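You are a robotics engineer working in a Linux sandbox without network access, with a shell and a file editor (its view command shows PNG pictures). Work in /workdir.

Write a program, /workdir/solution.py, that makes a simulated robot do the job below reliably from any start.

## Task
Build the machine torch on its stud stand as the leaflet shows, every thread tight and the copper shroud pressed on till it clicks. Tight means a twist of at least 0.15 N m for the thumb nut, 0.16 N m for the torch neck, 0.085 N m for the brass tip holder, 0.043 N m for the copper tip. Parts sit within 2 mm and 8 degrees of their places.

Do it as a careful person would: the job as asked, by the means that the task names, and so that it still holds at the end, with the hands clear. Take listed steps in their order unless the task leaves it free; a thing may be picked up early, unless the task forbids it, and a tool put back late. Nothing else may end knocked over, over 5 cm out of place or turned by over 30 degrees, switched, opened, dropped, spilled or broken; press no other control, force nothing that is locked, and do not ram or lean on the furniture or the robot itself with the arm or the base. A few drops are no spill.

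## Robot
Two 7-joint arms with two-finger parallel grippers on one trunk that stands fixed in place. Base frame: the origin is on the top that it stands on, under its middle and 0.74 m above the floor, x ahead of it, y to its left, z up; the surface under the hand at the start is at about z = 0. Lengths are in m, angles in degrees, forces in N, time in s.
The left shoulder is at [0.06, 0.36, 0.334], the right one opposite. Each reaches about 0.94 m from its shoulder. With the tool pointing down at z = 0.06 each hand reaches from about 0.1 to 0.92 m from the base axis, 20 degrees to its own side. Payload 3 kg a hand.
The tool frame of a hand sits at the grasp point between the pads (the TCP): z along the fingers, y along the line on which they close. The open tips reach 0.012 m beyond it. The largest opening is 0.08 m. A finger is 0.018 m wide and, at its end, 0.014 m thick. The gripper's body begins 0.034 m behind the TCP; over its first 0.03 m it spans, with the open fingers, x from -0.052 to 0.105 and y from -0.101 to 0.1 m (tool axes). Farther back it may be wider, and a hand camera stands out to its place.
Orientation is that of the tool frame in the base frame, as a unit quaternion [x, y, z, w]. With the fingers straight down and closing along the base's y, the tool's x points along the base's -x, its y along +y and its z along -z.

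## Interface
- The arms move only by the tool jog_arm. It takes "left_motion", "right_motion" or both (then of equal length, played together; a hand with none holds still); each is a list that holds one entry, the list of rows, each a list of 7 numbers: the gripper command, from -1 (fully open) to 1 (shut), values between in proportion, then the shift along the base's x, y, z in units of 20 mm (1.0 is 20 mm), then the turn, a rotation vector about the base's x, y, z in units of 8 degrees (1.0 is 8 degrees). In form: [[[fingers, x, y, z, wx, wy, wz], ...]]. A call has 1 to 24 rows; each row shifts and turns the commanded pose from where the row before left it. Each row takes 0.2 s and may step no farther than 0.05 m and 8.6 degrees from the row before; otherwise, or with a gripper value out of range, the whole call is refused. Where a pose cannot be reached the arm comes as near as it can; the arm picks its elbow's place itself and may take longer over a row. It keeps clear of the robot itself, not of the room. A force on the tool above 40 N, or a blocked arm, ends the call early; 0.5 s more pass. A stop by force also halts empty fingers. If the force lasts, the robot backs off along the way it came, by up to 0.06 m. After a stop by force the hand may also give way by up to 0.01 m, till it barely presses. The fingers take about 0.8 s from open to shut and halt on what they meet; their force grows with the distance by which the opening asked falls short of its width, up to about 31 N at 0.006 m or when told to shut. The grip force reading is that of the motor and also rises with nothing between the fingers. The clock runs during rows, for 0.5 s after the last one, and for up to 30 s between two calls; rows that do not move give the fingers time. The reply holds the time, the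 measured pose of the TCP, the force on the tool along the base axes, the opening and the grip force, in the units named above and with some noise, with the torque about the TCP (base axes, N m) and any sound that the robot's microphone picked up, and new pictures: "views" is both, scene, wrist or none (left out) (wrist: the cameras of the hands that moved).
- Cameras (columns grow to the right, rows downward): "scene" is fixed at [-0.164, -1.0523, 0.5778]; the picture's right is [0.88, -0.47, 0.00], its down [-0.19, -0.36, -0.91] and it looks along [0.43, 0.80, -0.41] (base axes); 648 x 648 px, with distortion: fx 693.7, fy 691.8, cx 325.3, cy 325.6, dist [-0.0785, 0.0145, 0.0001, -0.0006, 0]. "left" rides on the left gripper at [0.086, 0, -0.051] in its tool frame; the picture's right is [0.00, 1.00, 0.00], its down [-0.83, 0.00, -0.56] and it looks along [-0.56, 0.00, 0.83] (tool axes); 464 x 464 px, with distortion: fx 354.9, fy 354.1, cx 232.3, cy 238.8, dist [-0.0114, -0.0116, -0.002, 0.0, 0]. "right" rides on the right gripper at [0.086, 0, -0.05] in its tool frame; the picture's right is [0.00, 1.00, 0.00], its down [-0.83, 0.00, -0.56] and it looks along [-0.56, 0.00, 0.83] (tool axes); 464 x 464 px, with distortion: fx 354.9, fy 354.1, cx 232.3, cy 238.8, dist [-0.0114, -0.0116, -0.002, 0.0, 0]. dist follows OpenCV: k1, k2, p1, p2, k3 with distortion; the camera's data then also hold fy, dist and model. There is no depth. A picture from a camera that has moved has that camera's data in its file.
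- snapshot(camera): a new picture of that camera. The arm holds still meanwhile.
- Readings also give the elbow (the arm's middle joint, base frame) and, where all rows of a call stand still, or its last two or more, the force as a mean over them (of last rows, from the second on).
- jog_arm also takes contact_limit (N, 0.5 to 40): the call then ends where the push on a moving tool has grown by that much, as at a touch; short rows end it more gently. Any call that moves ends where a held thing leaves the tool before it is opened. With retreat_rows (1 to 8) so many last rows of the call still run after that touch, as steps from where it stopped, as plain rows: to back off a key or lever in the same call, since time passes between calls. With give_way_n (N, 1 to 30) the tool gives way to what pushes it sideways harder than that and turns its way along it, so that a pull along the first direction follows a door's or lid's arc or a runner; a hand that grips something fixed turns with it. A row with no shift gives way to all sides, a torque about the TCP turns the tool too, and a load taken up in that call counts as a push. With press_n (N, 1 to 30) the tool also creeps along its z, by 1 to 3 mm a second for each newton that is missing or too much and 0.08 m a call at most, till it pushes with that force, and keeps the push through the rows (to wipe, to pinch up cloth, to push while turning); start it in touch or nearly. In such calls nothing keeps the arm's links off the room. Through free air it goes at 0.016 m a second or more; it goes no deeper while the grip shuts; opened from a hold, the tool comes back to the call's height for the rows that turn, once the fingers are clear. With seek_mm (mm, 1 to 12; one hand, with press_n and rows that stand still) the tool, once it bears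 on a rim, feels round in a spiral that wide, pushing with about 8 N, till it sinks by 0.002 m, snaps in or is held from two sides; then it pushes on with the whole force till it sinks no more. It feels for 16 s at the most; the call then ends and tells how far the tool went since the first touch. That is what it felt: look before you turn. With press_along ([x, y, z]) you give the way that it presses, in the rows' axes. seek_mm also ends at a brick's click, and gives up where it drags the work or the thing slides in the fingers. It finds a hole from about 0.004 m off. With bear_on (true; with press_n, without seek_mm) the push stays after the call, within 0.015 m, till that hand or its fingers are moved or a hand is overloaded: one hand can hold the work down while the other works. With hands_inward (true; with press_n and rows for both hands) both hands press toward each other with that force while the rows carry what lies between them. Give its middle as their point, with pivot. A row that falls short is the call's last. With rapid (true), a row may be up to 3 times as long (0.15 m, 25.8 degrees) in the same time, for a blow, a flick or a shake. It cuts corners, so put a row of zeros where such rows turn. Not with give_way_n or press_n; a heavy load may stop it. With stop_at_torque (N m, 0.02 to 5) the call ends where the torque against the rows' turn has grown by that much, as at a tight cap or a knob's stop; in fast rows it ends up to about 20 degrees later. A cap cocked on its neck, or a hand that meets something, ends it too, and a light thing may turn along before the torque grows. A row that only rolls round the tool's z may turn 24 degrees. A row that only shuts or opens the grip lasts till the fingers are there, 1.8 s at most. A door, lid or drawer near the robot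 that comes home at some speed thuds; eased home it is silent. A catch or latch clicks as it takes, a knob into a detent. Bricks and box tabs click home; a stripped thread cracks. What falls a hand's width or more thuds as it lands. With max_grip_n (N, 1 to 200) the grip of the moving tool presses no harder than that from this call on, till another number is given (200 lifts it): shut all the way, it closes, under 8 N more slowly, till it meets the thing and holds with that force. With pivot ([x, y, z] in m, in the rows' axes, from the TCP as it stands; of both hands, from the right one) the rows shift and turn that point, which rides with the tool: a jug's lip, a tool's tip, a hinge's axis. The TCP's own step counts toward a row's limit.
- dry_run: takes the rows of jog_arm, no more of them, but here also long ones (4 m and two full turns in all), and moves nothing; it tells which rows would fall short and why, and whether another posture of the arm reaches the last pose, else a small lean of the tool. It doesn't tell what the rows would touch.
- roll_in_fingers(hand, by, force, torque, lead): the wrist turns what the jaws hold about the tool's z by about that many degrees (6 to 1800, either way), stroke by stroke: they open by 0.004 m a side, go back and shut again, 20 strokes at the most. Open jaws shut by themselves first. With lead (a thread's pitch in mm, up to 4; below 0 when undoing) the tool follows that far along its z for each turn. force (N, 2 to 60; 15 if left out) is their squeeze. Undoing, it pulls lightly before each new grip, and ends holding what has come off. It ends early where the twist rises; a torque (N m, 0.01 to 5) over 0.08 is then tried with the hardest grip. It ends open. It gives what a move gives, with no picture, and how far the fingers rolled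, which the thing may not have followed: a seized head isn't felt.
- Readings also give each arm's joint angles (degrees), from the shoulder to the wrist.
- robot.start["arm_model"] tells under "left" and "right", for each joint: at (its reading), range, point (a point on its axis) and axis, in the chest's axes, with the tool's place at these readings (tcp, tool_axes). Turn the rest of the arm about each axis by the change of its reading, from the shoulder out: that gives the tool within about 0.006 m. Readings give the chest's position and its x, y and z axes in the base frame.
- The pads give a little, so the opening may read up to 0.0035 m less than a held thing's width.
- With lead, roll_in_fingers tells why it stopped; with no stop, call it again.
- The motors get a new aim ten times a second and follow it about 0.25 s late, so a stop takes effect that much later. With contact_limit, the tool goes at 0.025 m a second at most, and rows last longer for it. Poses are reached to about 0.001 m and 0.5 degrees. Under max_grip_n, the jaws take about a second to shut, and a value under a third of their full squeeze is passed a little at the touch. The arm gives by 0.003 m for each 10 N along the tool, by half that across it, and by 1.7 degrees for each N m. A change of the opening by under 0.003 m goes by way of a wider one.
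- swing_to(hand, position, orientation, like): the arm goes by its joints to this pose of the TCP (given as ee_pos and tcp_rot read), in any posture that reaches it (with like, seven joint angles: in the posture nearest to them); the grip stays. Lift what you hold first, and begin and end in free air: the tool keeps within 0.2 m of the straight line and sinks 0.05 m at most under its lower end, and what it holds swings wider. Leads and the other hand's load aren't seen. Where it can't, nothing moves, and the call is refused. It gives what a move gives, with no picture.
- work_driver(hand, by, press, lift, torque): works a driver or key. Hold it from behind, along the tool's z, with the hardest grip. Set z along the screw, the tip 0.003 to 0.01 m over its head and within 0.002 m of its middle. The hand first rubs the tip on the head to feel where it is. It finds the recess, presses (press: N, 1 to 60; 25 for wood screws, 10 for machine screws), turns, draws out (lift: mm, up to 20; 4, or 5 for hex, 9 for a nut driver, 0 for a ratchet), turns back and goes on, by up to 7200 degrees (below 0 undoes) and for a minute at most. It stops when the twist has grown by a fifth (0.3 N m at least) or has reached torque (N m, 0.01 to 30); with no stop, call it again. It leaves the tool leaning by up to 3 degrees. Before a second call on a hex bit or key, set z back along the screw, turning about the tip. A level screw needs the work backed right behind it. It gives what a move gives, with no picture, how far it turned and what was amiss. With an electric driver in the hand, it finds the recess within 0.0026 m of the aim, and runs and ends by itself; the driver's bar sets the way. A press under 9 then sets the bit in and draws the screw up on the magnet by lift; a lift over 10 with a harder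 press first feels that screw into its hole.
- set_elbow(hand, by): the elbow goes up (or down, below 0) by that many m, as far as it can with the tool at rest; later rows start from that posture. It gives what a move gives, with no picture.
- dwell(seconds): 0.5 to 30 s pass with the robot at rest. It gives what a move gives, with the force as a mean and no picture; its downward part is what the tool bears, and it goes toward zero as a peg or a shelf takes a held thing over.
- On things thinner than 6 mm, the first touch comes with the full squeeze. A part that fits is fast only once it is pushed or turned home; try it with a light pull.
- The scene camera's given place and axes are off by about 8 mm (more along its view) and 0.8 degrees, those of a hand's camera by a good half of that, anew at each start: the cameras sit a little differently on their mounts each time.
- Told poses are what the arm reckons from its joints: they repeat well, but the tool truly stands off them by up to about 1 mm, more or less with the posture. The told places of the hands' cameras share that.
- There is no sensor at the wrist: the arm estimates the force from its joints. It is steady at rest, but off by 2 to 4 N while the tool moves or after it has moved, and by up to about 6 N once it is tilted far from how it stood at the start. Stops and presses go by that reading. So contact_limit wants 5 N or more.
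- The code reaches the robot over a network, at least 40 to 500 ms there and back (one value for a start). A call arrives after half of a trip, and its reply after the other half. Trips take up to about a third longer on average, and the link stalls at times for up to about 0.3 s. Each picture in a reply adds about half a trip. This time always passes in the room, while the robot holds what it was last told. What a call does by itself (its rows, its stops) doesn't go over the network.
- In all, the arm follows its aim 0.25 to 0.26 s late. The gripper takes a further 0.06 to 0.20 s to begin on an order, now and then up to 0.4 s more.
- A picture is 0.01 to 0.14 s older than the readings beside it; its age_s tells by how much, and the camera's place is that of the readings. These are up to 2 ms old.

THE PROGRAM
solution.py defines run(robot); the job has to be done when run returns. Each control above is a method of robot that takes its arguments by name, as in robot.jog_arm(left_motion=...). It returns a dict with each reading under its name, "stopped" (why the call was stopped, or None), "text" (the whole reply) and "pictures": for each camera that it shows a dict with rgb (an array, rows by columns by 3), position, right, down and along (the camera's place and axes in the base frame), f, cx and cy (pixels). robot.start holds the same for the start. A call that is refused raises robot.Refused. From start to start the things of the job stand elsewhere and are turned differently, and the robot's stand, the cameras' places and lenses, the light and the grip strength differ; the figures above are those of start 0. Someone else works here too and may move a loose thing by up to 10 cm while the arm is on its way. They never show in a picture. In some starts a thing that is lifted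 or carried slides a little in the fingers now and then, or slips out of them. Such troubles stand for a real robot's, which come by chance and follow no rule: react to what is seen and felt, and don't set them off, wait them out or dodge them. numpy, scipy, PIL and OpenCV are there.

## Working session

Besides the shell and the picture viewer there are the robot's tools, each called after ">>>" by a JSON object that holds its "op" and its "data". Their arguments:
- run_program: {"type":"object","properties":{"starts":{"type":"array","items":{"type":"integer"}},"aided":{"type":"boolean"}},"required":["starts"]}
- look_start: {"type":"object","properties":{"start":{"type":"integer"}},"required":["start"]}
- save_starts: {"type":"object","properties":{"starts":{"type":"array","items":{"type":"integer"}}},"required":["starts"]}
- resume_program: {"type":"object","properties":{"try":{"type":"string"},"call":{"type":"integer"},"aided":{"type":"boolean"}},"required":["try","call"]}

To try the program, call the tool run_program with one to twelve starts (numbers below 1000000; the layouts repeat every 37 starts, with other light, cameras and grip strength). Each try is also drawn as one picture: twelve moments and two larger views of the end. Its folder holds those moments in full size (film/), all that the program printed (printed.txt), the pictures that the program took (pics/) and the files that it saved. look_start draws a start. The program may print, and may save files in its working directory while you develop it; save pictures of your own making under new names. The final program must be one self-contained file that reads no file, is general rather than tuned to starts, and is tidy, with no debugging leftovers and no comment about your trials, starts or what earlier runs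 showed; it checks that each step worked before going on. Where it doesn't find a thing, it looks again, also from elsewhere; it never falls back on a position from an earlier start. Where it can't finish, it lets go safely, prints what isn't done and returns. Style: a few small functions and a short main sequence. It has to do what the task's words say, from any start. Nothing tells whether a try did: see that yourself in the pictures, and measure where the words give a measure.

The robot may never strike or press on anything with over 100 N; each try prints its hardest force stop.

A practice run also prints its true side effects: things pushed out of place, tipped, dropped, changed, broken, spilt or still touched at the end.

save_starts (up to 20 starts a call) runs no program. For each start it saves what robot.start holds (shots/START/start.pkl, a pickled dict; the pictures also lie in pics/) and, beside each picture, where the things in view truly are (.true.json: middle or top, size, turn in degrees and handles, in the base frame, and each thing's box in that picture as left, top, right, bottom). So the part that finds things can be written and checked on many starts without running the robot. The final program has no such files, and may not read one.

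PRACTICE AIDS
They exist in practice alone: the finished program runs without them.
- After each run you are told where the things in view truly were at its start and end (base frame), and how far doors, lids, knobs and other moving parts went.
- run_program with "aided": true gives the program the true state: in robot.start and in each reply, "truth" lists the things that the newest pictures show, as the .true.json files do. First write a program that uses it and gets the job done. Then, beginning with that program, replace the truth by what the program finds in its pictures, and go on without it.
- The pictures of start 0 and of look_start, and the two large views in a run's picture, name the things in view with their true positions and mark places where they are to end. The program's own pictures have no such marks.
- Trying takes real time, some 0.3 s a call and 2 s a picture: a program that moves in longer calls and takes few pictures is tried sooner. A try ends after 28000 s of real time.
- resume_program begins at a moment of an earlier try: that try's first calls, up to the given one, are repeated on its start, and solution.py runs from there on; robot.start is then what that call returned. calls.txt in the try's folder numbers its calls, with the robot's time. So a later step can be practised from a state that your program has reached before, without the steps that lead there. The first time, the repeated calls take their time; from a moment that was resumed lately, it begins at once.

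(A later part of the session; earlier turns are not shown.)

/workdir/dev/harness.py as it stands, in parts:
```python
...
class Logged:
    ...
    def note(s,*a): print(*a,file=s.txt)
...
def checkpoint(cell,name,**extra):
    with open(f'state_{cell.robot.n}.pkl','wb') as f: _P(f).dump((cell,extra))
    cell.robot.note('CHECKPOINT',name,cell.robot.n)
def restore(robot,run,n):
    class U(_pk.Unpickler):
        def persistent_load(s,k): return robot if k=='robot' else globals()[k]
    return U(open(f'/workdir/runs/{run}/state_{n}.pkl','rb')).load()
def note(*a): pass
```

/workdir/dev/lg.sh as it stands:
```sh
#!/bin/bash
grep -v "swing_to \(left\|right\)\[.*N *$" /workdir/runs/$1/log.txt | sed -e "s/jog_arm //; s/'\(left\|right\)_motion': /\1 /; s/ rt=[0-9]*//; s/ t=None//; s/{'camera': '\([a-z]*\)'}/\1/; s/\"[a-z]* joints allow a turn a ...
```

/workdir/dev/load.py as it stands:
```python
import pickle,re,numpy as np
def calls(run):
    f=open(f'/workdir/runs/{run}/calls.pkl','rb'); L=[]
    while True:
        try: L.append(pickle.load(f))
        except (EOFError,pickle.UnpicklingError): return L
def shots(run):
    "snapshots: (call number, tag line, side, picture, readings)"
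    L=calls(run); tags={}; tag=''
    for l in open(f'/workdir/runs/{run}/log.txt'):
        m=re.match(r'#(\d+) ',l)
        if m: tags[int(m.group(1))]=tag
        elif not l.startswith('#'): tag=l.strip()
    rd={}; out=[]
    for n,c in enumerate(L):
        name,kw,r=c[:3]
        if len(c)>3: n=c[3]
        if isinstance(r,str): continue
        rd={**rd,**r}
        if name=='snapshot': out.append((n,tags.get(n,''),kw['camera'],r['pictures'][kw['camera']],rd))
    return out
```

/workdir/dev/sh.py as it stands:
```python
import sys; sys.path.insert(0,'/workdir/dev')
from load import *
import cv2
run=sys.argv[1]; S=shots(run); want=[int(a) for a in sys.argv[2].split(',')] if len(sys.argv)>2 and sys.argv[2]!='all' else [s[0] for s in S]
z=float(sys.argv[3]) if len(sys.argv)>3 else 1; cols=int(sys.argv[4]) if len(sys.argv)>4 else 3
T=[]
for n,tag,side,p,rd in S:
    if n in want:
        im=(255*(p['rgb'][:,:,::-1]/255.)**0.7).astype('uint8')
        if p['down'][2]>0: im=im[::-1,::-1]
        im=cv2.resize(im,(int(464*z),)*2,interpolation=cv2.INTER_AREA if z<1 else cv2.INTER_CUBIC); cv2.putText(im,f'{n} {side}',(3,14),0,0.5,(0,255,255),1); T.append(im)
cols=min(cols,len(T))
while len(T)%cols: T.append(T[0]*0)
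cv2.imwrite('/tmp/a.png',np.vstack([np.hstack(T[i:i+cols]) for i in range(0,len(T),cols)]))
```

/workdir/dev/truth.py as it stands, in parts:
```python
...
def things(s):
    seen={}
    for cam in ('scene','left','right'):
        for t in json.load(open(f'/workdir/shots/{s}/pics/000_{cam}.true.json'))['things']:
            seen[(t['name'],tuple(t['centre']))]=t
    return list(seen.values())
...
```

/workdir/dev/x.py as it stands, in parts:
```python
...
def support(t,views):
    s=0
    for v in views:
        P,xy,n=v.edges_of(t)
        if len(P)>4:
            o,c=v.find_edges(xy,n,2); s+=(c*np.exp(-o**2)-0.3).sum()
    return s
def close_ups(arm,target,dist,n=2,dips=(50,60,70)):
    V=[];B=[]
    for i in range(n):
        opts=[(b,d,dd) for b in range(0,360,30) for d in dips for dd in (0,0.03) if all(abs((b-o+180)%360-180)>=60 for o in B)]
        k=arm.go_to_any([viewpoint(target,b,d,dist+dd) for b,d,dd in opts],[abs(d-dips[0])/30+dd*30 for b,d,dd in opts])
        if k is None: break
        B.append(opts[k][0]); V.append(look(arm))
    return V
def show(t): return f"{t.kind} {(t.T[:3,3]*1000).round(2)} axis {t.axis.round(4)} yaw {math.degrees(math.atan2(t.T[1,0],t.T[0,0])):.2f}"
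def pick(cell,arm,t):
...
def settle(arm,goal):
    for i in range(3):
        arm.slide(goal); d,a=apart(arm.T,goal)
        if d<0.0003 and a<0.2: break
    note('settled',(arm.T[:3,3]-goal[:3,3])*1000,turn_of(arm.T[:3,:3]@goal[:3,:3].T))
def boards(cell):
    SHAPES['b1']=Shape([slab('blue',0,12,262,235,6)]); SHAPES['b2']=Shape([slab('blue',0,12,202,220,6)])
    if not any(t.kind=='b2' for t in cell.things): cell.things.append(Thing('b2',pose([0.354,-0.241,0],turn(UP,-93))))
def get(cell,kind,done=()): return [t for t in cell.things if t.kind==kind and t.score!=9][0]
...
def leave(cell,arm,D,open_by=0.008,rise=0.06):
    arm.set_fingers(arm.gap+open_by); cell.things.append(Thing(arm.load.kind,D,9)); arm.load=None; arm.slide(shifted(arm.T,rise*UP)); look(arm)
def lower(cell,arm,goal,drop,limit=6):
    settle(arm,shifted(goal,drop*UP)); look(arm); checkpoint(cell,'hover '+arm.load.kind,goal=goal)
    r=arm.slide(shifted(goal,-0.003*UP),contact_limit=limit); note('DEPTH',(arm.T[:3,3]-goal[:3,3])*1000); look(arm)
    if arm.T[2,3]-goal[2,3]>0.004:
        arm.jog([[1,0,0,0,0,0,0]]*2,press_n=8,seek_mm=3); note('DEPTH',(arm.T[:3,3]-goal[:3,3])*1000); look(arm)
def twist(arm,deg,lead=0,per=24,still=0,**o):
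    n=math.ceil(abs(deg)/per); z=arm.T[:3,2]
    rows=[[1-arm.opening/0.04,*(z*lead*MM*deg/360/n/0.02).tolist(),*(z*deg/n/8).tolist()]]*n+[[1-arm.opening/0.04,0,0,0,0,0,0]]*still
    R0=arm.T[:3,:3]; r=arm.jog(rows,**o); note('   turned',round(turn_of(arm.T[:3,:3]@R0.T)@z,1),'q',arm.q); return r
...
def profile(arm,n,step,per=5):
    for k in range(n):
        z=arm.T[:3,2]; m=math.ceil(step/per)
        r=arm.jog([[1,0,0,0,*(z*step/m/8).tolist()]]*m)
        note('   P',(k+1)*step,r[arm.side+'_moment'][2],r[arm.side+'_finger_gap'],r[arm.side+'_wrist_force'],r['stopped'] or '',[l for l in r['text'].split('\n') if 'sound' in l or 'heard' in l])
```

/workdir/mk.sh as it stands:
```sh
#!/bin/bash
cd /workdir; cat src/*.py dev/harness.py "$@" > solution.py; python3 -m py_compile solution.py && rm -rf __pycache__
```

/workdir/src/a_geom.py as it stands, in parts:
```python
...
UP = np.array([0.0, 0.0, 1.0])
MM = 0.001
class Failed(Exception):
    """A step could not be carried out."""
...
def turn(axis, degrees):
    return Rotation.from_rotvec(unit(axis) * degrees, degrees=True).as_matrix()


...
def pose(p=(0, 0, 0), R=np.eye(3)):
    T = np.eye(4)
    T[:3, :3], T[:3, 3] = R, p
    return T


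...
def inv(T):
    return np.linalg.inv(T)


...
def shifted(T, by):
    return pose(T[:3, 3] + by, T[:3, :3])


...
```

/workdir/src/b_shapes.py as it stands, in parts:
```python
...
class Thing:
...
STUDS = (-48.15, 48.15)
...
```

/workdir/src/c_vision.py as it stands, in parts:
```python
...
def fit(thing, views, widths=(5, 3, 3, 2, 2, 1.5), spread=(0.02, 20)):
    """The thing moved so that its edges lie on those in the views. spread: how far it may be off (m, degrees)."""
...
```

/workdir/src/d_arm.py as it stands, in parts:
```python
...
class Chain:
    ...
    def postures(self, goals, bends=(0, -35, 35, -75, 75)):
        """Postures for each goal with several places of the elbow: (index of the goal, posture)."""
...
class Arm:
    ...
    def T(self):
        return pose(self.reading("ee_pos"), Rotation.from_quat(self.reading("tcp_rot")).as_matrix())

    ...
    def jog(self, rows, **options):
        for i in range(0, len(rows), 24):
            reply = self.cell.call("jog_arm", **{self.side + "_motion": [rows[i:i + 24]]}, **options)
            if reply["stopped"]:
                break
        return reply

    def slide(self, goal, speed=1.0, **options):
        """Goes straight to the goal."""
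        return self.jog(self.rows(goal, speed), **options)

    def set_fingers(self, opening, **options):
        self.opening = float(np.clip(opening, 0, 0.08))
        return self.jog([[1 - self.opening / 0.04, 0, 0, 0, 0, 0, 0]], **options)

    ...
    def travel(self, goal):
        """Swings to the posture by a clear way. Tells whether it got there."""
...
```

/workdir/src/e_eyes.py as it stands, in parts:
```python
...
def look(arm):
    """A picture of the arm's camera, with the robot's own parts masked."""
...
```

>>> {"op": "resume_program", "data": {"try": "013_start24", "call": 354}}

```text
start 24: the program ran to its end; ended at 740 s after 66 calls; force stops 3, the hardest at 46 N; side effects: mount nut is still touched; picture: runs/014_start24/film.png
truly, at the start (base frame, m): insulating plate middle [0.26, 0.215, 0.023], turned -90.0 degrees; spring housing middle [0.17, 0.107, 0.008], turned 95.0 degrees; die spring middle [0.367, 0.13, 0.012], turned 51.0 degrees; die spring middle [0.485, 0.312, 0.012], turned -151.0 degrees; die spring middle [0.365, 0.439, 0.012], turned 25.0 degrees; die spring middle [0.249, 0.441, 0.012], turned 112.0 degrees; neck plate middle [0.335, 0.269, 0.031], turned -84.0 degrees; insulator ring middle [0.186, 0.001, 0.005], turned 175.0 degrees; gas diffuser middle [0.369, -0.297, 0.022], turned 152.0 degrees; thumb nut middle [0.352, -0.052, 0.008], turned -20.0 degrees; thumb nut middle [0.43, -0.044, 0.008], turned 2.0 degrees; torch neck middle [0.191, -0.06, 0.043], turned -162.0 degrees; brass tip holder middle [0.413, -0.263, 0.024], turned -171.0 degrees; copper tip middle [0.189, -0.147, 0.015], turned -98.0 degrees; copper shroud middle [0.189, -0.24, 0.029], turned -60.0 degrees;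 leaflet middle [0.635, 0.037, 0.133], turned -94.0 degrees
truly, at the end (base frame, m): insulating plate middle [0.29, 0.019, 0.026], turned -90.0 degrees; spring housing middle [0.29, 0.021, 0.038], turned -90.0 degrees; neck plate middle [0.289, 0.019, 0.065], turned -90.0 degrees; insulator ring middle [0.186, 0.001, 0.005], turned 175.0 degrees; gas diffuser middle [0.369, -0.297, 0.022], turned 152.0 degrees; thumb nut middle [0.352, -0.052, 0.008], turned -20.0 degrees; thumb nut middle [0.29, -0.028, 0.075], turned -116.0 degrees; torch neck middle [0.191, -0.06, 0.043], turned -162.0 degrees; brass tip holder middle [0.413, -0.263, 0.024], turned -171.0 degrees; copper tip middle [0.189, -0.147, 0.015], turned -98.0 degrees; copper shroud middle [0.189, -0.24, 0.029], turned -60.0 degrees; blue neck board middle [0.354, -0.241, 0.011], turned -93.0 degrees; blue plate board middle [0.343, 0.269, 0.013], turned -90.0 degrees; leaflet middle [0.635, 0.037, 0.133], turned -94.0 degrees
```

```bash
cd /workdir && dev/lg.sh 014_start24 200 | grep -v "snapshot\|{left 2x" 
```

```text
#355 t=656.4 {left 1x[0.175, 0.0, 0.0, 1.5, 0.0, 0.0, 0.0]} p=[0.2907, -0.0267, 0.1156] F=[1.3, -0.1, -1.4] M=[0.1, 0.04, -0.1] g=0.033 0.0N   
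#356 t=659.6 swing_to left[72, 13, -12, 146, 7, 22, 99] p=[0.2722, -0.0345, 0.097] F=[1.0, 1.0, -1.1] M=[-0.04, 0.07, -0.17] g=0.033 0.2N STOP stopped (left hand): the force on the tool passed its lim
#357 t=661.6 {left 11x[0.175, 0.082, 0.032, -0.049, -0.073, 0.029, -0.959]} p=[0.2748, -0.034, 0.0966] F=[-0.8, 1.3, -0.2] M=[-0.16, -0.13, -0.16] g=0.033 0.0N STOP 4 (left hand): the force on the too
#358 t=663.0 {left 9x[0.175, 0.086, 0.037, -0.058, -0.076, 0.029, -0.991]} p=[0.2767, -0.0337, 0.0962] F=[0.3, -0.2, -0.8] M=[0.07, 0.12, -0.13] g=0.033 0.1N STOP 3 (left hand): the force on the tool 
#359 t=665.5 {left 8x[0.175, 0.085, 0.039, -0.062, -0.075, 0.031, -0.983]} p=[0.2906, -0.0268, 0.0862] F=[1.5, 0.4, -1.6] M=[-0.06, 0.1, 0.0] g=0.033 0.0N  {stops so far: 3, the hardest at 46 N} 
settled [0.3 0.6 0. ] [-0.342  -0.0838 -0.3734]
[ -22.3   54.3   74.6  139.7  -74.    54.7 -209. ]
#361 t=667.8 {left 1x[1.0, 0.0, 0.0, 0.0, 0.0, 0.0, 0.0], max_grip_n: 15} p=[0.2906, -0.0273, 0.0865] F=[0.2, -0.9, 0.1] M=[0.13, 0.02, -0.02] g=0.021 12.8N  {stops so far: 3, the hardest at 46 N} 
   P 10 -0.08 0.021 [2.6, 1.5, -0.2]  []
   P 20 -0.12 0.021 [2.8, 0.8, -0.8]  []
   P 30 -0.09 0.021 [3.1, 0.5, -0.2]  []
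   P 40 -0.09 0.021 [2.9, 0.5, -2.2]  []
   P 50 -0.04 0.021 [4.2, 0.5, -2.0]  []
   P 60 -0.04 0.021 [2.4, -0.4, -1.3]  []
   P 70 -0.08 0.021 [2.1, 1.2, -1.1]  []
   P 80 -0.14 0.021 [2.2, -0.4, -0.2]  []
   P 90 -0.07 0.021 [3.2, -1.2, -1.0]  []
   P 100 -0.1 0.021 [3.2, 0.3, -1.4]  []
   P 110 -0.04 0.021 [3.0, 0.0, -1.2]  []
   P 120 -0.09 0.021 [3.2, 0.6, -0.5]  []
   P 130 -0.1 0.021 [4.0, 1.5, -0.8]  []
   P 140 -0.1 0.021 [2.5, 1.2, 0.9]  []
   P 150 -0.13 0.021 [2.5, 0.6, 0.4]  []
   P 160 -0.09 0.021 [2.8, 0.3, -1.8]  []
   P 170 -0.08 0.021 [3.7, 1.5, -0.5]  []
   P 180 -0.1 0.021 [3.2, 0.3, -0.9]  []
   P 190 -0.11 0.021 [4.2, 0.8, -0.3]  []
   P 200 -0.11 0.021 [4.2, 2.0, 1.2]  []
   P 210 -0.09 0.021 [4.3, 0.4, -0.2]  []
   P 220 -0.16 0.021 [2.6, 1.3, -0.8]  []
   P 230 -0.14 0.021 [1.8, -0.3, -1.2]  []
   P 240 -0.16 0.021 [1.4, 1.1, -0.4]  []
   P 250 -0.2 0.021 [2.4, -0.7, -0.6]  []
   P 260 -0.17 0.021 [2.9, -0.7, -0.3]  []
   P 270 -0.15 0.021 [1.7, -0.5, 0.0]  []
#390 t=699.7 {left 1x[0.25, 0.0, 0.0, 0.0, 0.0, 0.0, 0.0]} p=[0.2906, -0.0275, 0.0871] F=[-2.0, 0.3, -2.1] M=[-0.06, -0.33, -0.15] g=0.03 0.1N  {stops so far: 3, the hardest at 46 N} 
#391 t=703.0 {left 12x[0.25, 0.0, -0.0, 0.0, 0.026, -0.038, 2.812]} p=[0.2901, -0.0274, 0.0865] F=[2.3, 0.6, -1.9] M=[-0.09, 0.22, -0.05] g=0.03 0.0N  {stops so far: 3, the hardest at 46 N} 
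   turned 89.8 q [-27.5  77.9  81.5 138.8 -87.4  75.6  61.4]
#392 t=704.4 {left 1x[1.0, 0.0, 0.0, 0.0, 0.0, 0.0, 0.0], max_grip_n: 200} p=[0.2901, -0.0273, 0.0864] F=[1.3, 2.3, -1.0] M=[-0.13, 0.2, -0.04] g=0.0207 33.0N  {stops so far: 3, the hardest at 46 N} 
   P 10 -0.16 0.0207 [0.9, 0.6, -0.1]  []
   P 20 -0.09 0.0207 [-0.7, -0.1, -1.0]  []
   P 30 -0.14 0.0207 [-0.9, 0.3, -0.6]  []
   P 40 -0.07 0.0207 [-1.3, 2.1, -0.5]  []
   P 50 0.08 0.0207 [-0.7, 1.6, -0.9]  []
   P 60 0.09 0.0207 [1.2, -1.3, -0.1]  []
   P 70 0.12 0.0207 [-1.3, 1.3, -0.3]  []
   P 80 0.2 0.0207 [-0.7, -0.7, -0.1]  []
   P 90 0.1 0.0211 [1.0, -0.4, -0.7]  []
   P 100 -0.19 0.0209 [1.0, 0.3, -1.0]  []
   P 110 0.18 0.0207 [1.9, -4.7, -1.5]  []
   P 120 0.26 0.0211 [2.1, -3.3, -0.6]  []
   P 130 -0.01 0.021 [1.7, -3.0, -1.7]  []
   P 140 0.07 0.0207 [0.4, -0.7, 1.2]  []
   P 150 -0.05 0.021 [1.0, -3.4, -0.5]  []
   P 160 -0.08 0.021 [0.5, -1.0, -0.2]  []
   P 170 -0.05 0.0207 [-0.7, 0.3, 0.8]  []
   P 180 0.01 0.021 [-1.8, 1.1, -0.4]  []
   P 190 -0.02 0.021 [-0.1, -0.3, -2.7]  []
   P 200 0.07 0.0207 [0.6, 3.2, 2.6]  []
   P 210 0.01 0.021 [1.0, -1.8, 0.1]  []
   P 220 0.02 0.021 [0.6, -0.8, -1.1]  []
   P 230 0.05 0.0207 [-0.2, -0.5, -1.8]  []
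   P 240 0.13 0.021 [0.0, 0.2, -0.1]  []
   P 250 -0.05 0.0211 [0.2, 0.9, -0.9]  []
   P 260 0.12 0.0207 [1.3, 1.1, -0.3]  []
   P 270 0.2 0.021 [-0.6, -2.9, -0.3]  []
```

```bash
cd /workdir && cat >> dev/x.py <<'E'
def hover2(cell,arm,D,rise,yaws=range(0,360,10)):
    tools=np.array([D@pose(R=turn(UP,y))@inv(arm.load.T) for y in yaws]); up=np.array([shifted(T,rise*UP) for T in tools])
    i,Q=arm.chain.postures(up,(-35,-25,-15,0)); c=np.abs(Q[:,6]-100)+np.abs(Q[:,2]+20)*2
    for k in np.argsort(c)[:4]:
        if arm.travel(Q[k]): note(arm.q); return tools[i[k]]
    raise Failed('no way')
def height(arm,kind,z0,span=8):
    v=look(arm); xy=arm.T[:2,3]
    H=[fit(Thing(kind,pose([*xy,z0+z*MM],turn(UP,a))),[v],(3,2,2,1.5),(3e-4,3e-4,0.01,1e-3,1e-3,0.3)) for z in range(-span,3,2) for a in ((0,20,40) if 'holder' in kind else (0,))]
    t=max(H,key=lambda h:support(h,[v])); note('HEIGHT',show(t),round(support(t,[v]),1)); return t
def screw(cell,arm,kind,D,lead,stop,strokes=14):
    goal=hover2(cell,arm,D,0.025); settle(arm,shifted(goal,0.004*UP)); look(arm); checkpoint(cell,'hover '+kind,goal=goal)
    arm.slide(shifted(goal,-0.02*UP),contact_limit=5); note('DEPTH',(arm.T[:3,3]-goal[:3,3])*1000); look(arm)
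    arm.jog([[1,0,0,0,0,0,0]]*2,press_n=6,seek_mm=2); note('DEPTH',(arm.T[:3,3]-goal[:3,3])*1000); look(arm)
    w=arm.gap; z=(arm.T@arm.load.T)[2,3]; arm.load=None
    twist(arm,240,lead,stop_at_torque=stop)
    for k in range(strokes):
        arm.set_fingers(w+0.009); twist(arm,-240); t=height(arm,kind,z,4); z=t.T[2,3]
        arm.set_fingers(0,max_grip_n=20)
        r=twist(arm,240,lead,stop_at_torque=stop)
        if r['stopped']: break
    checkpoint(cell,'seated '+kind)
    arm.set_fingers(w+0.009); twist(arm,-120); t=height(arm,kind,z,4)
    arm.set_fingers(0,max_grip_n=200); profile(arm,12,8)
    arm.set_fingers(w+0.009); t=height(arm,kind,z,4); t.score=9; cell.things.append(t); arm.slide(shifted(arm.T,0.05*UP)); checkpoint(cell,'done '+kind); return t
E
cat > dev/e5.py <<'E'
def run(robot):
    robot=Logged(robot,354); cell,ex=restore(robot,'013_start24',354); L,R=cell.arms; boards(cell); A=L
    stand=get(cell,'stand'); A.load=None; A.slide(shifted(A.T,0.06*UP)); cell.things.append(Thing('thumb nut',stand.T@pose([STUDS[0]*MM,0,0.068]),9))
    t=get(cell,'torch neck'); pick(cell,A,t)
    neck=screw(cell,A,'torch neck',pose([0.2895,0.0195,0.083]),1.25,0.15)
E
./mk.sh dev/x.py dev/e5.py
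```

```text
(no output)
```

>>> {"op": "resume_program", "data": {"try": "013_start24", "call": 354}}

```text
start 24: the program ran to its end; ended at 785 s after 70 calls; force stops 0; side effects: none; picture: runs/015_start24/film.png
truly, at the start (base frame, m): insulating plate middle [0.26, 0.215, 0.023], turned -90.0 degrees; spring housing middle [0.17, 0.107, 0.008], turned 95.0 degrees; die spring middle [0.367, 0.13, 0.012], turned 51.0 degrees; die spring middle [0.485, 0.312, 0.012], turned -151.0 degrees; die spring middle [0.365, 0.439, 0.012], turned 25.0 degrees; die spring middle [0.249, 0.441, 0.012], turned 112.0 degrees; neck plate middle [0.335, 0.269, 0.031], turned -84.0 degrees; insulator ring middle [0.186, 0.001, 0.005], turned 175.0 degrees; gas diffuser middle [0.369, -0.297, 0.022], turned 152.0 degrees; thumb nut middle [0.352, -0.052, 0.008], turned -20.0 degrees; thumb nut middle [0.43, -0.044, 0.008], turned 2.0 degrees; torch neck middle [0.191, -0.06, 0.043], turned -162.0 degrees; brass tip holder middle [0.413, -0.263, 0.024], turned -171.0 degrees; copper tip middle [0.189, -0.147, 0.015], turned -98.0 degrees; copper shroud middle [0.189, -0.24, 0.029], turned -60.0 degrees; leaflet middle [0.635, 0.037, 0.133], turned -94.0 degrees
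truly, at the end (base frame, m): spring housing middle [0.29, 0.021, 0.038], turned -90.0 degrees; neck plate middle [0.29, 0.02, 0.065], turned -91.0 degrees; insulator ring middle [0.186, 0.001, 0.005], turned 175.0 degrees; gas diffuser middle [0.369, -0.297, 0.022], turned 152.0 degrees; thumb nut middle [0.352, -0.052, 0.008], turned -20.0 degrees; thumb nut middle [0.29, -0.028, 0.076], turned -7.0 degrees; torch neck middle [0.29, 0.02, 0.115], turned 107.0 degrees; brass tip holder middle [0.413, -0.263, 0.024], turned -171.0 degrees; copper tip middle [0.189, -0.147, 0.015], turned -98.0 degrees; copper shroud middle [0.189, -0.24, 0.029], turned -60.0 degrees; blue plate board middle [0.343, 0.269, 0.013], turned -90.0 degrees; blue neck board middle [0.354, -0.241, 0.011], turned -93.0 degrees; leaflet middle [0.635, 0.037, 0.133], turned -94.0 degrees
```

```bash
cd /workdir && dev/lg.sh 015_start24 230 | grep -v "snapshot\|{left 2x\[1, 0, 0, 0\,.*\]} \|turned\|0.0, 0.0, 0.0\]} \|, 3.0\]}" | sed 's/{left [^}]*}//' ; python3 dev/sh.py 015_start24 all 0.5 6
```

```text
LOOK torch neck
truth torch neck [191. -60.   0.] axis [0. 0. 1.] yaw -162.00
fit torch neck [191.8  -58.87   0.84] axis [ 0.0024 -0.005   1.    ] yaw 145.65
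GRASP 0.012
pre torch neck [192.1  -59.07   0.82] axis [ 0.     -0.0003  1.    ] yaw 143.62
#368 t=678.7  p=[0.1926, -0.0598, 0.0731] F=[0.3, -1.6, 0.2] M=[0.15, 0.15, -0.03] g=0.039 0.0N   
#369 t=679.9  p=[0.1916, -0.0588, 0.0664] F=[0.1, -0.4, -0.9] M=[0.06, 0.06, 0.0] g=0.039 0.1N   
#370 t=681.1  p=[0.1918, -0.0586, 0.0666] F=[1.0, 1.1, 0.4] M=[-0.01, 0.1, -0.08] g=0.0262 33.2N   
HELD torch neck [ 0.88  0.   65.75] axis [-0.0061  0.0015 -1.    ] yaw 149.93
[ 76.   -7.4 -20.7 153.8  -5.4  33.4  99.8]
#377 t=694.9  p=[0.2899, 0.0198, 0.1529] F=[0.5, -1.2, -1.8] M=[0.12, 0.1, -0.1] g=0.0262 33.4N   
#378 t=696.0  p=[0.2901, 0.019, 0.1523] F=[0.1, -0.9, -1.7] M=[0.11, -0.04, -0.07] g=0.0262 32.8N   
#379 t=697.1  p=[0.2898, 0.0198, 0.1529] F=[-0.5, -0.4, -1.4] M=[0.0, -0.15, -0.04] g=0.0262 33.2N   
settled [-0.1273  0.0715  0.1422] [ 0.0411 -0.03   -0.1594]
CHECKPOINT hover torch neck 380
#381 t=699.4  p=[0.2901, 0.0198, 0.1442] F=[0.9, 0.5, -3.9] M=[-0.11, -0.09, -0.04] g=0.0262 32.8N STOP 1 (left hand): TOUCH  
DEPTH [ 0.1727  0.0715 -4.5578]
DEPTH [ 1.9727  0.9715 -5.0578]
#385 t=720.9  p=[0.2915, 0.0202, 0.1428] F=[-4.8, 4.1, 1.9] M=[-0.24, 0.09, -0.09] g=0.0262 32.6N   
#387 t=725.9  p=[0.2924, 0.0195, 0.1411] F=[-0.4, -0.7, -1.2] M=[0.16, -0.05, -0.14] g=0.0352 0.1N   
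HEIGHT torch neck [292.34  19.6   75.93] axis [ 0. -0.  1.] yaw 2.44 -20.6
#389 t=728.0  p=[0.2915, 0.0203, 0.1408] F=[-4.8, 2.6, 1.4] M=[0.04, -0.18, -0.12] g=0.0266 18.3N   
#390 t=730.9  p=[0.2917, 0.0202, 0.1395] F=[-2.8, 1.7, 0.3] M=[-0.24, 0.22, -0.08] g=0.0266 19.1N   
HEIGHT torch neck [292.81  19.79  72.01] axis [-0.0001  0.      1.    ] yaw -0.69 -25.1
#394 t=738.1  p=[0.2917, 0.0206, 0.1401] F=[-3.3, 6.3, 2.0] M=[0.11, 0.01, -0.05] g=0.0263 19.3N   
#395 t=741.0  p=[0.2918, 0.0207, 0.1392] F=[-2.2, 2.1, 0.9] M=[-0.07, 0.05, -0.07] g=0.0263 19.3N   
HEIGHT torch neck [292.83  19.57  74.11] axis [0. 0. 1.] yaw -1.86 -23.7
#399 t=747.9  p=[0.2917, 0.0204, 0.139] F=[-3.2, 2.8, 1.8] M=[0.15, 0.04, -0.15] g=0.0265 18.6N   
#400 t=750.8  p=[0.2913, 0.0203, 0.1376] F=[-3.2, 2.1, -0.8] M=[0.02, 0.01, -0.15] g=0.0264 19.3N   
HEIGHT torch neck [292.76  19.56  72.39] axis [0.0001 0.     1.    ] yaw 1.40 -24.4
#404 t=758.1  p=[0.2918, 0.0205, 0.1381] F=[-4.3, 2.3, 1.0] M=[0.05, -0.07, -0.1] g=0.0265 18.2N   
#405 t=760.4  p=[0.291, 0.0194, 0.137] F=[-2.6, 2.3, -0.1] M=[-0.07, -0.04, -0.21] g=0.0263 17.7N STOP 8 (left hand): the torque grew by the amount asked
CHECKPOINT seated torch neck 405
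HEIGHT torch neck [291.62  19.53  74.44] axis [-0. -0.  1.] yaw 3.08 -20.1
#409 t=765.6  p=[0.2912, 0.0199, 0.1372] F=[0.2, 2.5, 0.7] M=[0.07, 0.0, -0.14] g=0.0263 33.3N   
#410 t=766.9  p=[0.2913, 0.0197, 0.1372] F=[0.0, 3.0, -0.1] M=[0.03, 0.15, 0.24] g=0.0263 32.5N   
   P 8 0.24 0.0263 [0.0, 3.0, -0.1]  []
#411 t=768.2  p=[0.2914, 0.0196, 0.1371] F=[-0.7, 3.5, 0.4] M=[0.08, -0.03, 0.22] g=0.0262 32.7N   
   P 16 0.22 0.0262 [-0.7, 3.5, 0.4]  []
#412 t=769.5  p=[0.2911, 0.0196, 0.1371] F=[0.0, 2.6, 1.2] M=[0.18, 0.07, 0.24] g=0.0263 33.0N   
   P 24 0.24 0.0263 [0.0, 2.6, 1.2]  []
#413 t=770.8  p=[0.2918, 0.0197, 0.1369] F=[-2.1, 2.0, -0.1] M=[0.09, -0.09, 0.19] g=0.0263 32.6N   
   P 32 0.19 0.0263 [-2.1, 2.0, -0.1]  []
#414 t=772.0  p=[0.2921, 0.0196, 0.1366] F=[-0.2, 1.3, 0.3] M=[-0.21, -0.01, 0.39] g=0.0262 33.1N   
   P 40 0.39 0.0262 [-0.2, 1.3, 0.3]  []
#415 t=773.3  p=[0.2915, 0.0197, 0.1366] F=[-0.9, 2.4, -0.2] M=[0.05, -0.03, 0.42] g=0.0263 33.1N   
   P 48 0.42 0.0263 [-0.9, 2.4, -0.2]  []
#416 t=774.6  p=[0.2915, 0.0195, 0.1366] F=[1.1, -0.5, 0.1] M=[0.05, 0.12, 0.13] g=0.0262 33.1N   
   P 56 0.13 0.0262 [1.1, -0.5, 0.1]  []
#417 t=775.9  p=[0.2918, 0.0189, 0.1367] F=[0.2, -0.6, 0.1] M=[-0.09, 0.07, 0.49] g=0.0262 32.8N   
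   P 64 0.49 0.0262 [0.2, -0.6, 0.1]  []
#418 t=777.2  p=[0.2917, 0.0186, 0.1367] F=[-0.1, -2.1, -0.8] M=[0.14, 0.09, 0.36] g=0.0264 32.3N   
   P 72 0.36 0.0264 [-0.1, -2.1, -0.8]  []
#419 t=778.5  p=[0.2913, 0.0189, 0.1367] F=[-0.5, -1.2, -1.9] M=[0.08, -0.14, 0.12] g=0.0263 32.7N   
   P 80 0.12 0.0263 [-0.5, -1.2, -1.9]  []
#420 t=779.8  p=[0.2914, 0.0186, 0.1367] F=[0.2, -1.6, -0.4] M=[0.14, -0.12, 0.51] g=0.0262 32.8N   
   P 88 0.51 0.0262 [0.2, -1.6, -0.4]  []
#421 t=781.0  p=[0.2915, 0.0184, 0.1367] F=[-2.0, -2.3, -1.4] M=[0.04, 0.1, 0.25] g=0.0264 32.5N   
   P 96 0.25 0.0264 [-2.0, -2.3, -1.4]  []
HEIGHT torch neck [290.5   19.64  72.11] axis [-0.0002 -0.0003  1.    ] yaw 2.62 50.8
CHECKPOINT done torch neck 424grep: warning: stray \ before ,
```

View /tmp/a.png

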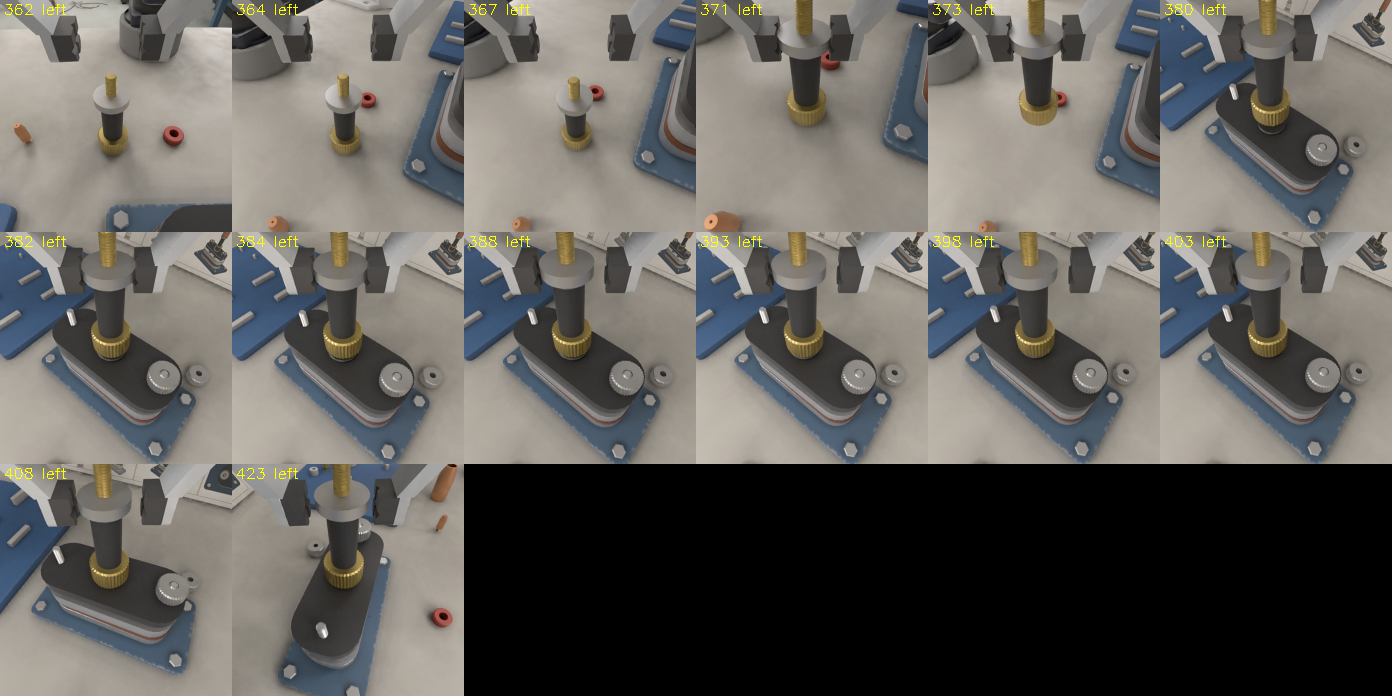

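```bash
cd /workdir && python3 - <<'E'
s=open('dev/x.py').read()
s=s.replace("""    arm.jog([[1,0,0,0,0,0,0]]*2,press_n=6,seek_mm=2); note('DEPTH',(arm.T[:3,3]-goal[:3,3])*1000); look(arm)
""","""    if arm.T[2,3]-goal[2,3]>-0.0015: arm.jog([[1,0,0,0,0,0,0]]*2,press_n=6,seek_mm=2); note('DEPTH',(arm.T[:3,3]-goal[:3,3])*1000); look(arm)
""").replace("(3e-4,3e-4,0.01,1e-3,1e-3,0.3)) for z in range(-span,3,2)","(3e-4,3e-4,0.01,1e-3,1e-3,0.3)) for z in np.arange(-span,1.5,1.0)").replace("v=look(arm); xy=arm.T[:2,3]","v=look(arm); xy=np.array([0.2902,0.0197])").replace("profile(arm,12,8)","profile(arm,16,5)")
open('dev/x.py','w').write(s)
E
cat > dev/e5.py <<'E'
def drop_on(cell,A,kind,z,entry):
    D=pose([0.2902,0.0197,z]); goal=hover2(cell,A,D,entry-z+0.02); lower(cell,A,goal,entry-z+0.003); return D
def run(robot):
    robot=Logged(robot,424); cell,ex=restore(robot,'015_start24',424); L,R=cell.arms; boards(cell); A=L
    cell.things[-1].T=pose([0.2902,0.0197,0.0721])
    pick(cell,A,get(cell,'insulator ring')); leave(cell,A,drop_on(cell,A,'insulator ring',0.1398,0.156))
    pick(cell,A,get(cell,'brass tip holder')); screw(cell,A,'brass tip holder',pose([0.2902,0.0197,0.156]),1.0,0.12)
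    close_ups(A,np.array([0.29,0.02,0.16]),0.15,2,(25,35,45))
    pick(cell,A,get(cell,'gas diffuser')); leave(cell,A,drop_on(cell,A,'gas diffuser',0.1479,0.172))
    checkpoint(cell,'diffuser')
    pick(cell,A,get(cell,'copper tip')); screw(cell,A,'copper tip',pose([0.2902,0.0197,0.172]),1.0,0.1)
    close_ups(A,np.array([0.29,0.02,0.16]),0.15,2,(25,35,45))
    pick(cell,A,get(cell,'copper shroud')); D=drop_on(cell,A,'copper shroud',0.1398,0.195)
    checkpoint(cell,'shroud down')
    A.set_fingers(0,max_grip_n=200)
    for k in range(8): A.slide(shifted(A.T,-0.0015*UP))
    leave(cell,A,D)
    close_ups(A,np.array([0.29,0.02,0.16]),0.15,2,(25,35,45))
E
./mk.sh dev/x.py dev/e5.py
```

```text
(no output)
```

>>> {"op": "resume_program", "data": {"try": "015_start24", "call": 424}}

```text
start 24: the program crashed; ended at 1100 s after 215 calls; force stops 0; side effects: none; picture: runs/016_start24/film.png
truly, at the start (base frame, m): insulating plate middle [0.26, 0.215, 0.023], turned -90.0 degrees; spring housing middle [0.17, 0.107, 0.008], turned 95.0 degrees; die spring middle [0.367, 0.13, 0.012], turned 51.0 degrees; die spring middle [0.485, 0.312, 0.012], turned -151.0 degrees; die spring middle [0.365, 0.439, 0.012], turned 25.0 degrees; die spring middle [0.249, 0.441, 0.012], turned 112.0 degrees; neck plate middle [0.335, 0.269, 0.031], turned -84.0 degrees; insulator ring middle [0.186, 0.001, 0.005], turned 175.0 degrees; gas diffuser middle [0.369, -0.297, 0.022], turned 152.0 degrees; thumb nut middle [0.352, -0.052, 0.008], turned -20.0 degrees; thumb nut middle [0.43, -0.044, 0.008], turned 2.0 degrees; torch neck middle [0.191, -0.06, 0.043], turned -162.0 degrees; brass tip holder middle [0.413, -0.263, 0.024], turned -171.0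 degrees; copper tip middle [0.189, -0.147, 0.015], turned -98.0 degrees; copper shroud middle [0.189, -0.24, 0.029], turned -60.0 degrees; leaflet middle [0.635, 0.037, 0.133], turned -94.0 degrees
truly, at the end (base frame, m): copper shroud middle [0.189, -0.24, 0.029], turned -60.0 degrees; blue neck board middle [0.354, -0.243, 0.011], turned -94.0 degrees
Traceback (most recent call last):
  File "solution.py", line 988, in run
    pick(cell,A,get(cell,'copper shroud')); D=drop_on(cell,A,'copper shroud',0.1398,0.195)
    ~~~~^^^^^^^^^^^^^^^^^^^^^^^^^^^^^^^^^^
  File "solution.py", line 895, in pick
    else: raise Failed('no grasp')
          ^^^^^^^^^^^^^^^^^^^^^^^^
<run_path>.Failed: no grasp
```

```bash
cd /workdir && dev/lg.sh 016_start24 300 | grep -v "snapshot\|turned\|^truth\|^pre\|^GRASP" | awk '/^#/ && !/contact_limit|seek|grip_n: 15|stop_at|sound/ {next} {print}' | sed 's/{left [^}]*}//' ; python3 dev/sh.py 016_start24 all 0.42 8
```

```text
LOOK insulator ring
fit insulator ring [186.38   1.69   0.4 ] axis [0.0026 0.0003 1.    ] yaw 176.69
#439 t=810.1  p=[0.1866, 0.0012, 0.0142] F=[0.3, 0.1, -2.3] M=[0.03, 0.05, 0.0] g=0.0314 0.1N   
#440 t=812.0  p=[0.1867, 0.0014, 0.0137] F=[0.1, 0.4, -2.0] M=[-0.08, 0.09, 0.04] g=0.0195 12.7N   
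HELD insulator ring [ 0.34  0.   13.3 ] axis [ 0.0052 -0.0036 -1.    ] yaw -30.05
[ 75.2 -10.  -20.1 153.5  -5.7  35.6  99.8]
settled [-0.1859  0.3974  0.7014] [ 0.0171  0.1504 -0.3302]
CHECKPOINT hover insulator ring 450
#451 t=825.9  p=[0.2905, 0.0197, 0.1538] F=[-0.3, 0.6, 0.1] M=[0.08, -0.01, -0.05] g=0.0195 12.3N STOP 1 (left hand): TOUCH  
DEPTH [ 0.0141 -0.3026  0.7014]
LOOK brass tip holder
fit brass tip holder [ 414.2  -262.32   12.31] axis [-0.0051  0.001   1.    ] yaw -170.03
#465 t=844.5  p=[0.414, -0.2621, 0.0344] F=[1.0, -0.6, 3.3] M=[0.23, 0.2, 0.05] g=0.0245 0.0N   
#466 t=846.9  p=[0.4148, -0.2624, 0.0345] F=[-0.8, 1.8, 3.5] M=[0.12, 0.05, 0.01] g=0.0124 16.4N   
HELD brass tip holder [ 0.6  0.  22.2] axis [ 0.0023  0.0016 -1.    ] yaw -30.01
[ 70.7 -11.7 -15.5 152.7  -4.3  38.8  99. ]
settled [ 0.2812 -0.3882  0.4062] [ 0.083  -0.0145  0.2492]
CHECKPOINT hover brass tip holder 475
#476 t=858.9  p=[0.2911, 0.0205, 0.1751] F=[1.0, 0.2, -0.8] M=[0.11, 0.08, 0.1] g=0.0124 16.3N STOP 1 (left hand): TOUCH  
DEPTH [ 0.3812  0.4118 -3.0938]
#478 t=862.4  p=[0.2907, 0.0199, 0.1742] F=[-0.6, 2.8, 1.5] M=[0.18, -0.05, -0.1] g=0.0124 16.6N   
HEIGHT brass tip holder [290.57  19.57 152.36] axis [-0. -0.  1.] yaw 5.06 25.1
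#483 t=872.3  p=[0.2905, 0.0203, 0.1727] F=[0.0, 0.6, -0.1] M=[-0.05, 0.11, -0.02] g=0.013 19.2N   
HEIGHT brass tip holder [290.61  19.46 151.63] axis [ 0. -0.  1.] yaw 9.25 25.5
#488 t=881.8  p=[0.2908, 0.02, 0.1716] F=[0.2, -1.2, -1.6] M=[0.08, 0.14, -0.02] g=0.0132 19.1N   
HEIGHT brass tip holder [290.62  19.52 150.87] axis [-0. -0.  1.] yaw 9.25 25.8
#493 t=891.3  p=[0.2905, 0.0201, 0.1711] F=[0.6, -0.1, -0.3] M=[0.01, 0.17, 0.03] g=0.0124 17.4N   
HEIGHT brass tip holder [290.55  19.68 149.94] axis [ 0. -0.  1.] yaw 5.30 25.1
#498 t=900.2  p=[0.2902, 0.0203, 0.1703] F=[0.7, 0.0, -0.5] M=[0.04, 0.21, 0.02] g=0.0128 18.5N STOP 8 (left hand): the torque grew by the amount asked  
CHECKPOINT seated brass tip holder 498
HEIGHT brass tip holder [290.42  19.6  148.83] axis [-0. -0.  1.] yaw -7.11 33.0
   P 5 -0.09 0.0129 [0.1, 0.4, -1.2]  []
   P 10 0.0 0.0128 [0.9, -0.9, 0.0]  []
   P 15 -0.1 0.0125 [1.5, 0.8, -0.8]  []
   P 20 -0.16 0.0123 [1.3, 0.1, -1.1]  []
   P 25 0.01 0.0123 [1.2, 0.2, -0.6]  []
   P 30 -0.02 0.0122 [2.3, -0.1, -1.4]  []
   P 35 0.17 0.0123 [0.4, -1.0, -2.1]  []
   P 40 0.18 0.0125 [0.0, 0.1, 0.3]  []
   P 45 0.11 0.0128 [0.3, -0.1, -1.4]  []
   P 50 0.07 0.0129 [1.5, -1.1, -1.3]  []
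   P 55 0.05 0.013 [1.4, 0.3, -2.3]  []
   P 60 -0.07 0.0129 [0.8, -0.7, -0.5]  []
   P 65 0.0 0.0128 [0.6, -0.8, -0.3]  []
   P 70 -0.08 0.0125 [1.1, 1.2, -3.4]  []
   P 75 -0.1 0.0123 [1.4, -0.2, -1.7]  []
   P 80 0.12 0.0123 [1.2, 0.4, -2.4]  []
HEIGHT brass tip holder [290.4   19.85 148.77] axis [0. 0. 1.] yaw 43.37 37.0
CHECKPOINT done brass tip holder 521
LOOK gas diffuser
fit gas diffuser [ 369.08 -298.26   12.39] axis [-0.0066 -0.0012  1.    ] yaw 175.65
#534 t=946.8  p=[0.3691, -0.2984, 0.0312] F=[-0.1, -0.8, -0.9] M=[0.07, 0.03, 0.01] g=0.0322 0.1N   
#535 t=948.6  p=[0.3691, -0.2983, 0.031] F=[-0.1, -0.9, -0.5] M=[0.12, -0.02, 0.03] g=0.0201 13.0N   
HELD gas diffuser [-0.18  0.   18.61] axis [ 0.0059  0.0013 -1.    ] yaw -150.00
[ 70.3 -12.6 -15.  152.4  -4.6  39.9  99.1]
settled [ 0.1369 -0.4367 -0.1114] [-0.3618  0.1153  0.1307]
CHECKPOINT hover gas diffuser 544
#545 t=963.9  p=[0.2907, 0.0196, 0.1679] F=[2.0, 0.0, -0.6] M=[0.06, 0.14, -0.12] g=0.0201 13.0N STOP 1 (left hand): TOUCH  
DEPTH [ 0.5369 -0.0367  1.3886]
CHECKPOINT diffuser 549
LOOK copper tip
fit copper tip [ 189.76 -147.22   -0.44] axis [-0.0136  0.0123  0.9998] yaw -88.34
#559 t=983.2  p=[0.1891, -0.1469, 0.0199] F=[0.7, -0.3, -1.5] M=[0.09, 0.06, 0.07] g=0.0221 0.0N   
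#560 t=985.1  p=[0.1891, -0.147, 0.0201] F=[1.2, -0.8, -1.2] M=[0.13, 0.13, 0.11] g=0.0093 15.6N   
HELD copper tip [-0.42  0.   20.54] axis [-0.0005 -0.0019 -1.    ] yaw -119.90
[ 67.3 -13.4 -11.7 152.2  -4.4  40.9  99.4]
settled [ 0.1528 -0.3551 -0.1429] [ 0.038  -0.1616 -0.1102]
CHECKPOINT hover copper tip 569
#570 t=996.8  p=[0.2902, 0.0201, 0.1899] F=[1.2, 0.8, -0.6] M=[0.04, 0.15, 0.03] g=0.0093 15.7N STOP 1 (left hand): TOUCH  
DEPTH [ 0.3528  0.6449 -2.6429]
#572 t=998.6  p=[0.2905, 0.02, 0.1899] F=[-0.6, 1.9, -1.3] M=[-0.1, 0.0, 0.0] g=0.0093 15.8N STOP 2 (left hand): the torque grew by the amount asked  
HEIGHT copper tip [290.7   20.02 169.44] axis [ 0. -0.  1.] yaw -1.80 10.9
#577 t=1008.3  p=[0.2904, 0.0206, 0.1894] F=[-0.3, 0.7, 2.5] M=[0.18, 0.01, -0.12] g=0.0092 19.8N   
HEIGHT copper tip [289.94  19.6  167.7 ] axis [-0.  0.  1.] yaw 1.03 -6.7
#582 t=1017.6  p=[0.2902, 0.0201, 0.1881] F=[-0.1, 2.6, -1.0] M=[0.17, 0.03, 0.02] g=0.0092 19.1N   
HEIGHT copper tip [290.1   19.66 165.76] axis [0. 0. 1.] yaw 0.96 -4.8
#587 t=1026.8  p=[0.2905, 0.0204, 0.1869] F=[0.6, 0.1, 0.0] M=[0.1, 0.11, 0.03] g=0.0092 19.4N   
HEIGHT copper tip [289.92  19.56 165.79] axis [0. 0. 1.] yaw 0.85 -4.9
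#592 t=1036.1  p=[0.2904, 0.0203, 0.1859] F=[1.3, 2.2, -0.3] M=[-0.04, 0.11, -0.06] g=0.0092 20.0N   
HEIGHT copper tip [290.21  19.71 162.01] axis [-0. -0.  1.] yaw 1.58 -6.4
#597 t=1045.4  p=[0.2903, 0.0196, 0.1852] F=[0.4, 0.8, 3.7] M=[0.14, 0.41, -0.04] g=0.0091 19.9N   
HEIGHT copper tip [290.15  19.69 157.56] axis [-0. -0.  1.] yaw -0.33 -6.6
#602 t=1054.1  p=[0.2899, 0.0198, 0.1851] F=[-0.2, 1.7, -2.0] M=[0.12, 0.08, -0.04] g=0.0092 20.4N STOP 5 (left hand): the torque grew by the amount asked  
CHECKPOINT seated copper tip 602
HEIGHT copper tip [290.15  19.71 158.97] axis [0. 0. 1.] yaw 0.93 -5.9
   P 5 -0.11 0.009 [1.5, 0.3, -1.2]  []
   P 10 -0.02 0.009 [1.2, 0.9, -0.8]  []
   P 15 0.04 0.009 [0.9, -0.6, -0.4]  []
   P 20 -0.08 0.009 [0.6, -1.9, -0.7]  []
   P 25 -0.12 0.009 [0.6, -0.7, -2.5]  []
   P 30 -0.03 0.0088 [-0.8, 0.0, -0.7]  []
   P 35 -0.01 0.009 [1.9, -0.8, -0.5]  []
   P 40 0.1 0.009 [-1.0, 1.4, -0.8]  []
   P 45 0.07 0.0087 [0.9, 1.0, 0.4]  []
   P 50 0.01 0.009 [-0.2, 0.4, -1.1]  []
   P 55 -0.03 0.009 [1.7, 1.1, -1.0]  []
   P 60 -0.02 0.0089 [0.4, 0.9, -1.1]  []
   P 65 -0.09 0.009 [0.7, 0.8, -0.7]  []
   P 70 -0.09 0.009 [-0.3, 0.4, -0.3]  []
   P 75 0.03 0.0088 [1.6, 0.4, -0.3]  []
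   P 80 0.07 0.0089 [1.4, 3.0, -0.1]  []
HEIGHT copper tip [290.31  19.57 157.03] axis [-0.  0.  1.] yaw 1.14 -1.2
CHECKPOINT done copper tip 625
LOOK copper shroud
fit copper shroud [ 189.51 -239.14   -0.05] axis [0.0039 0.0001 1.    ] yaw -29.24
```

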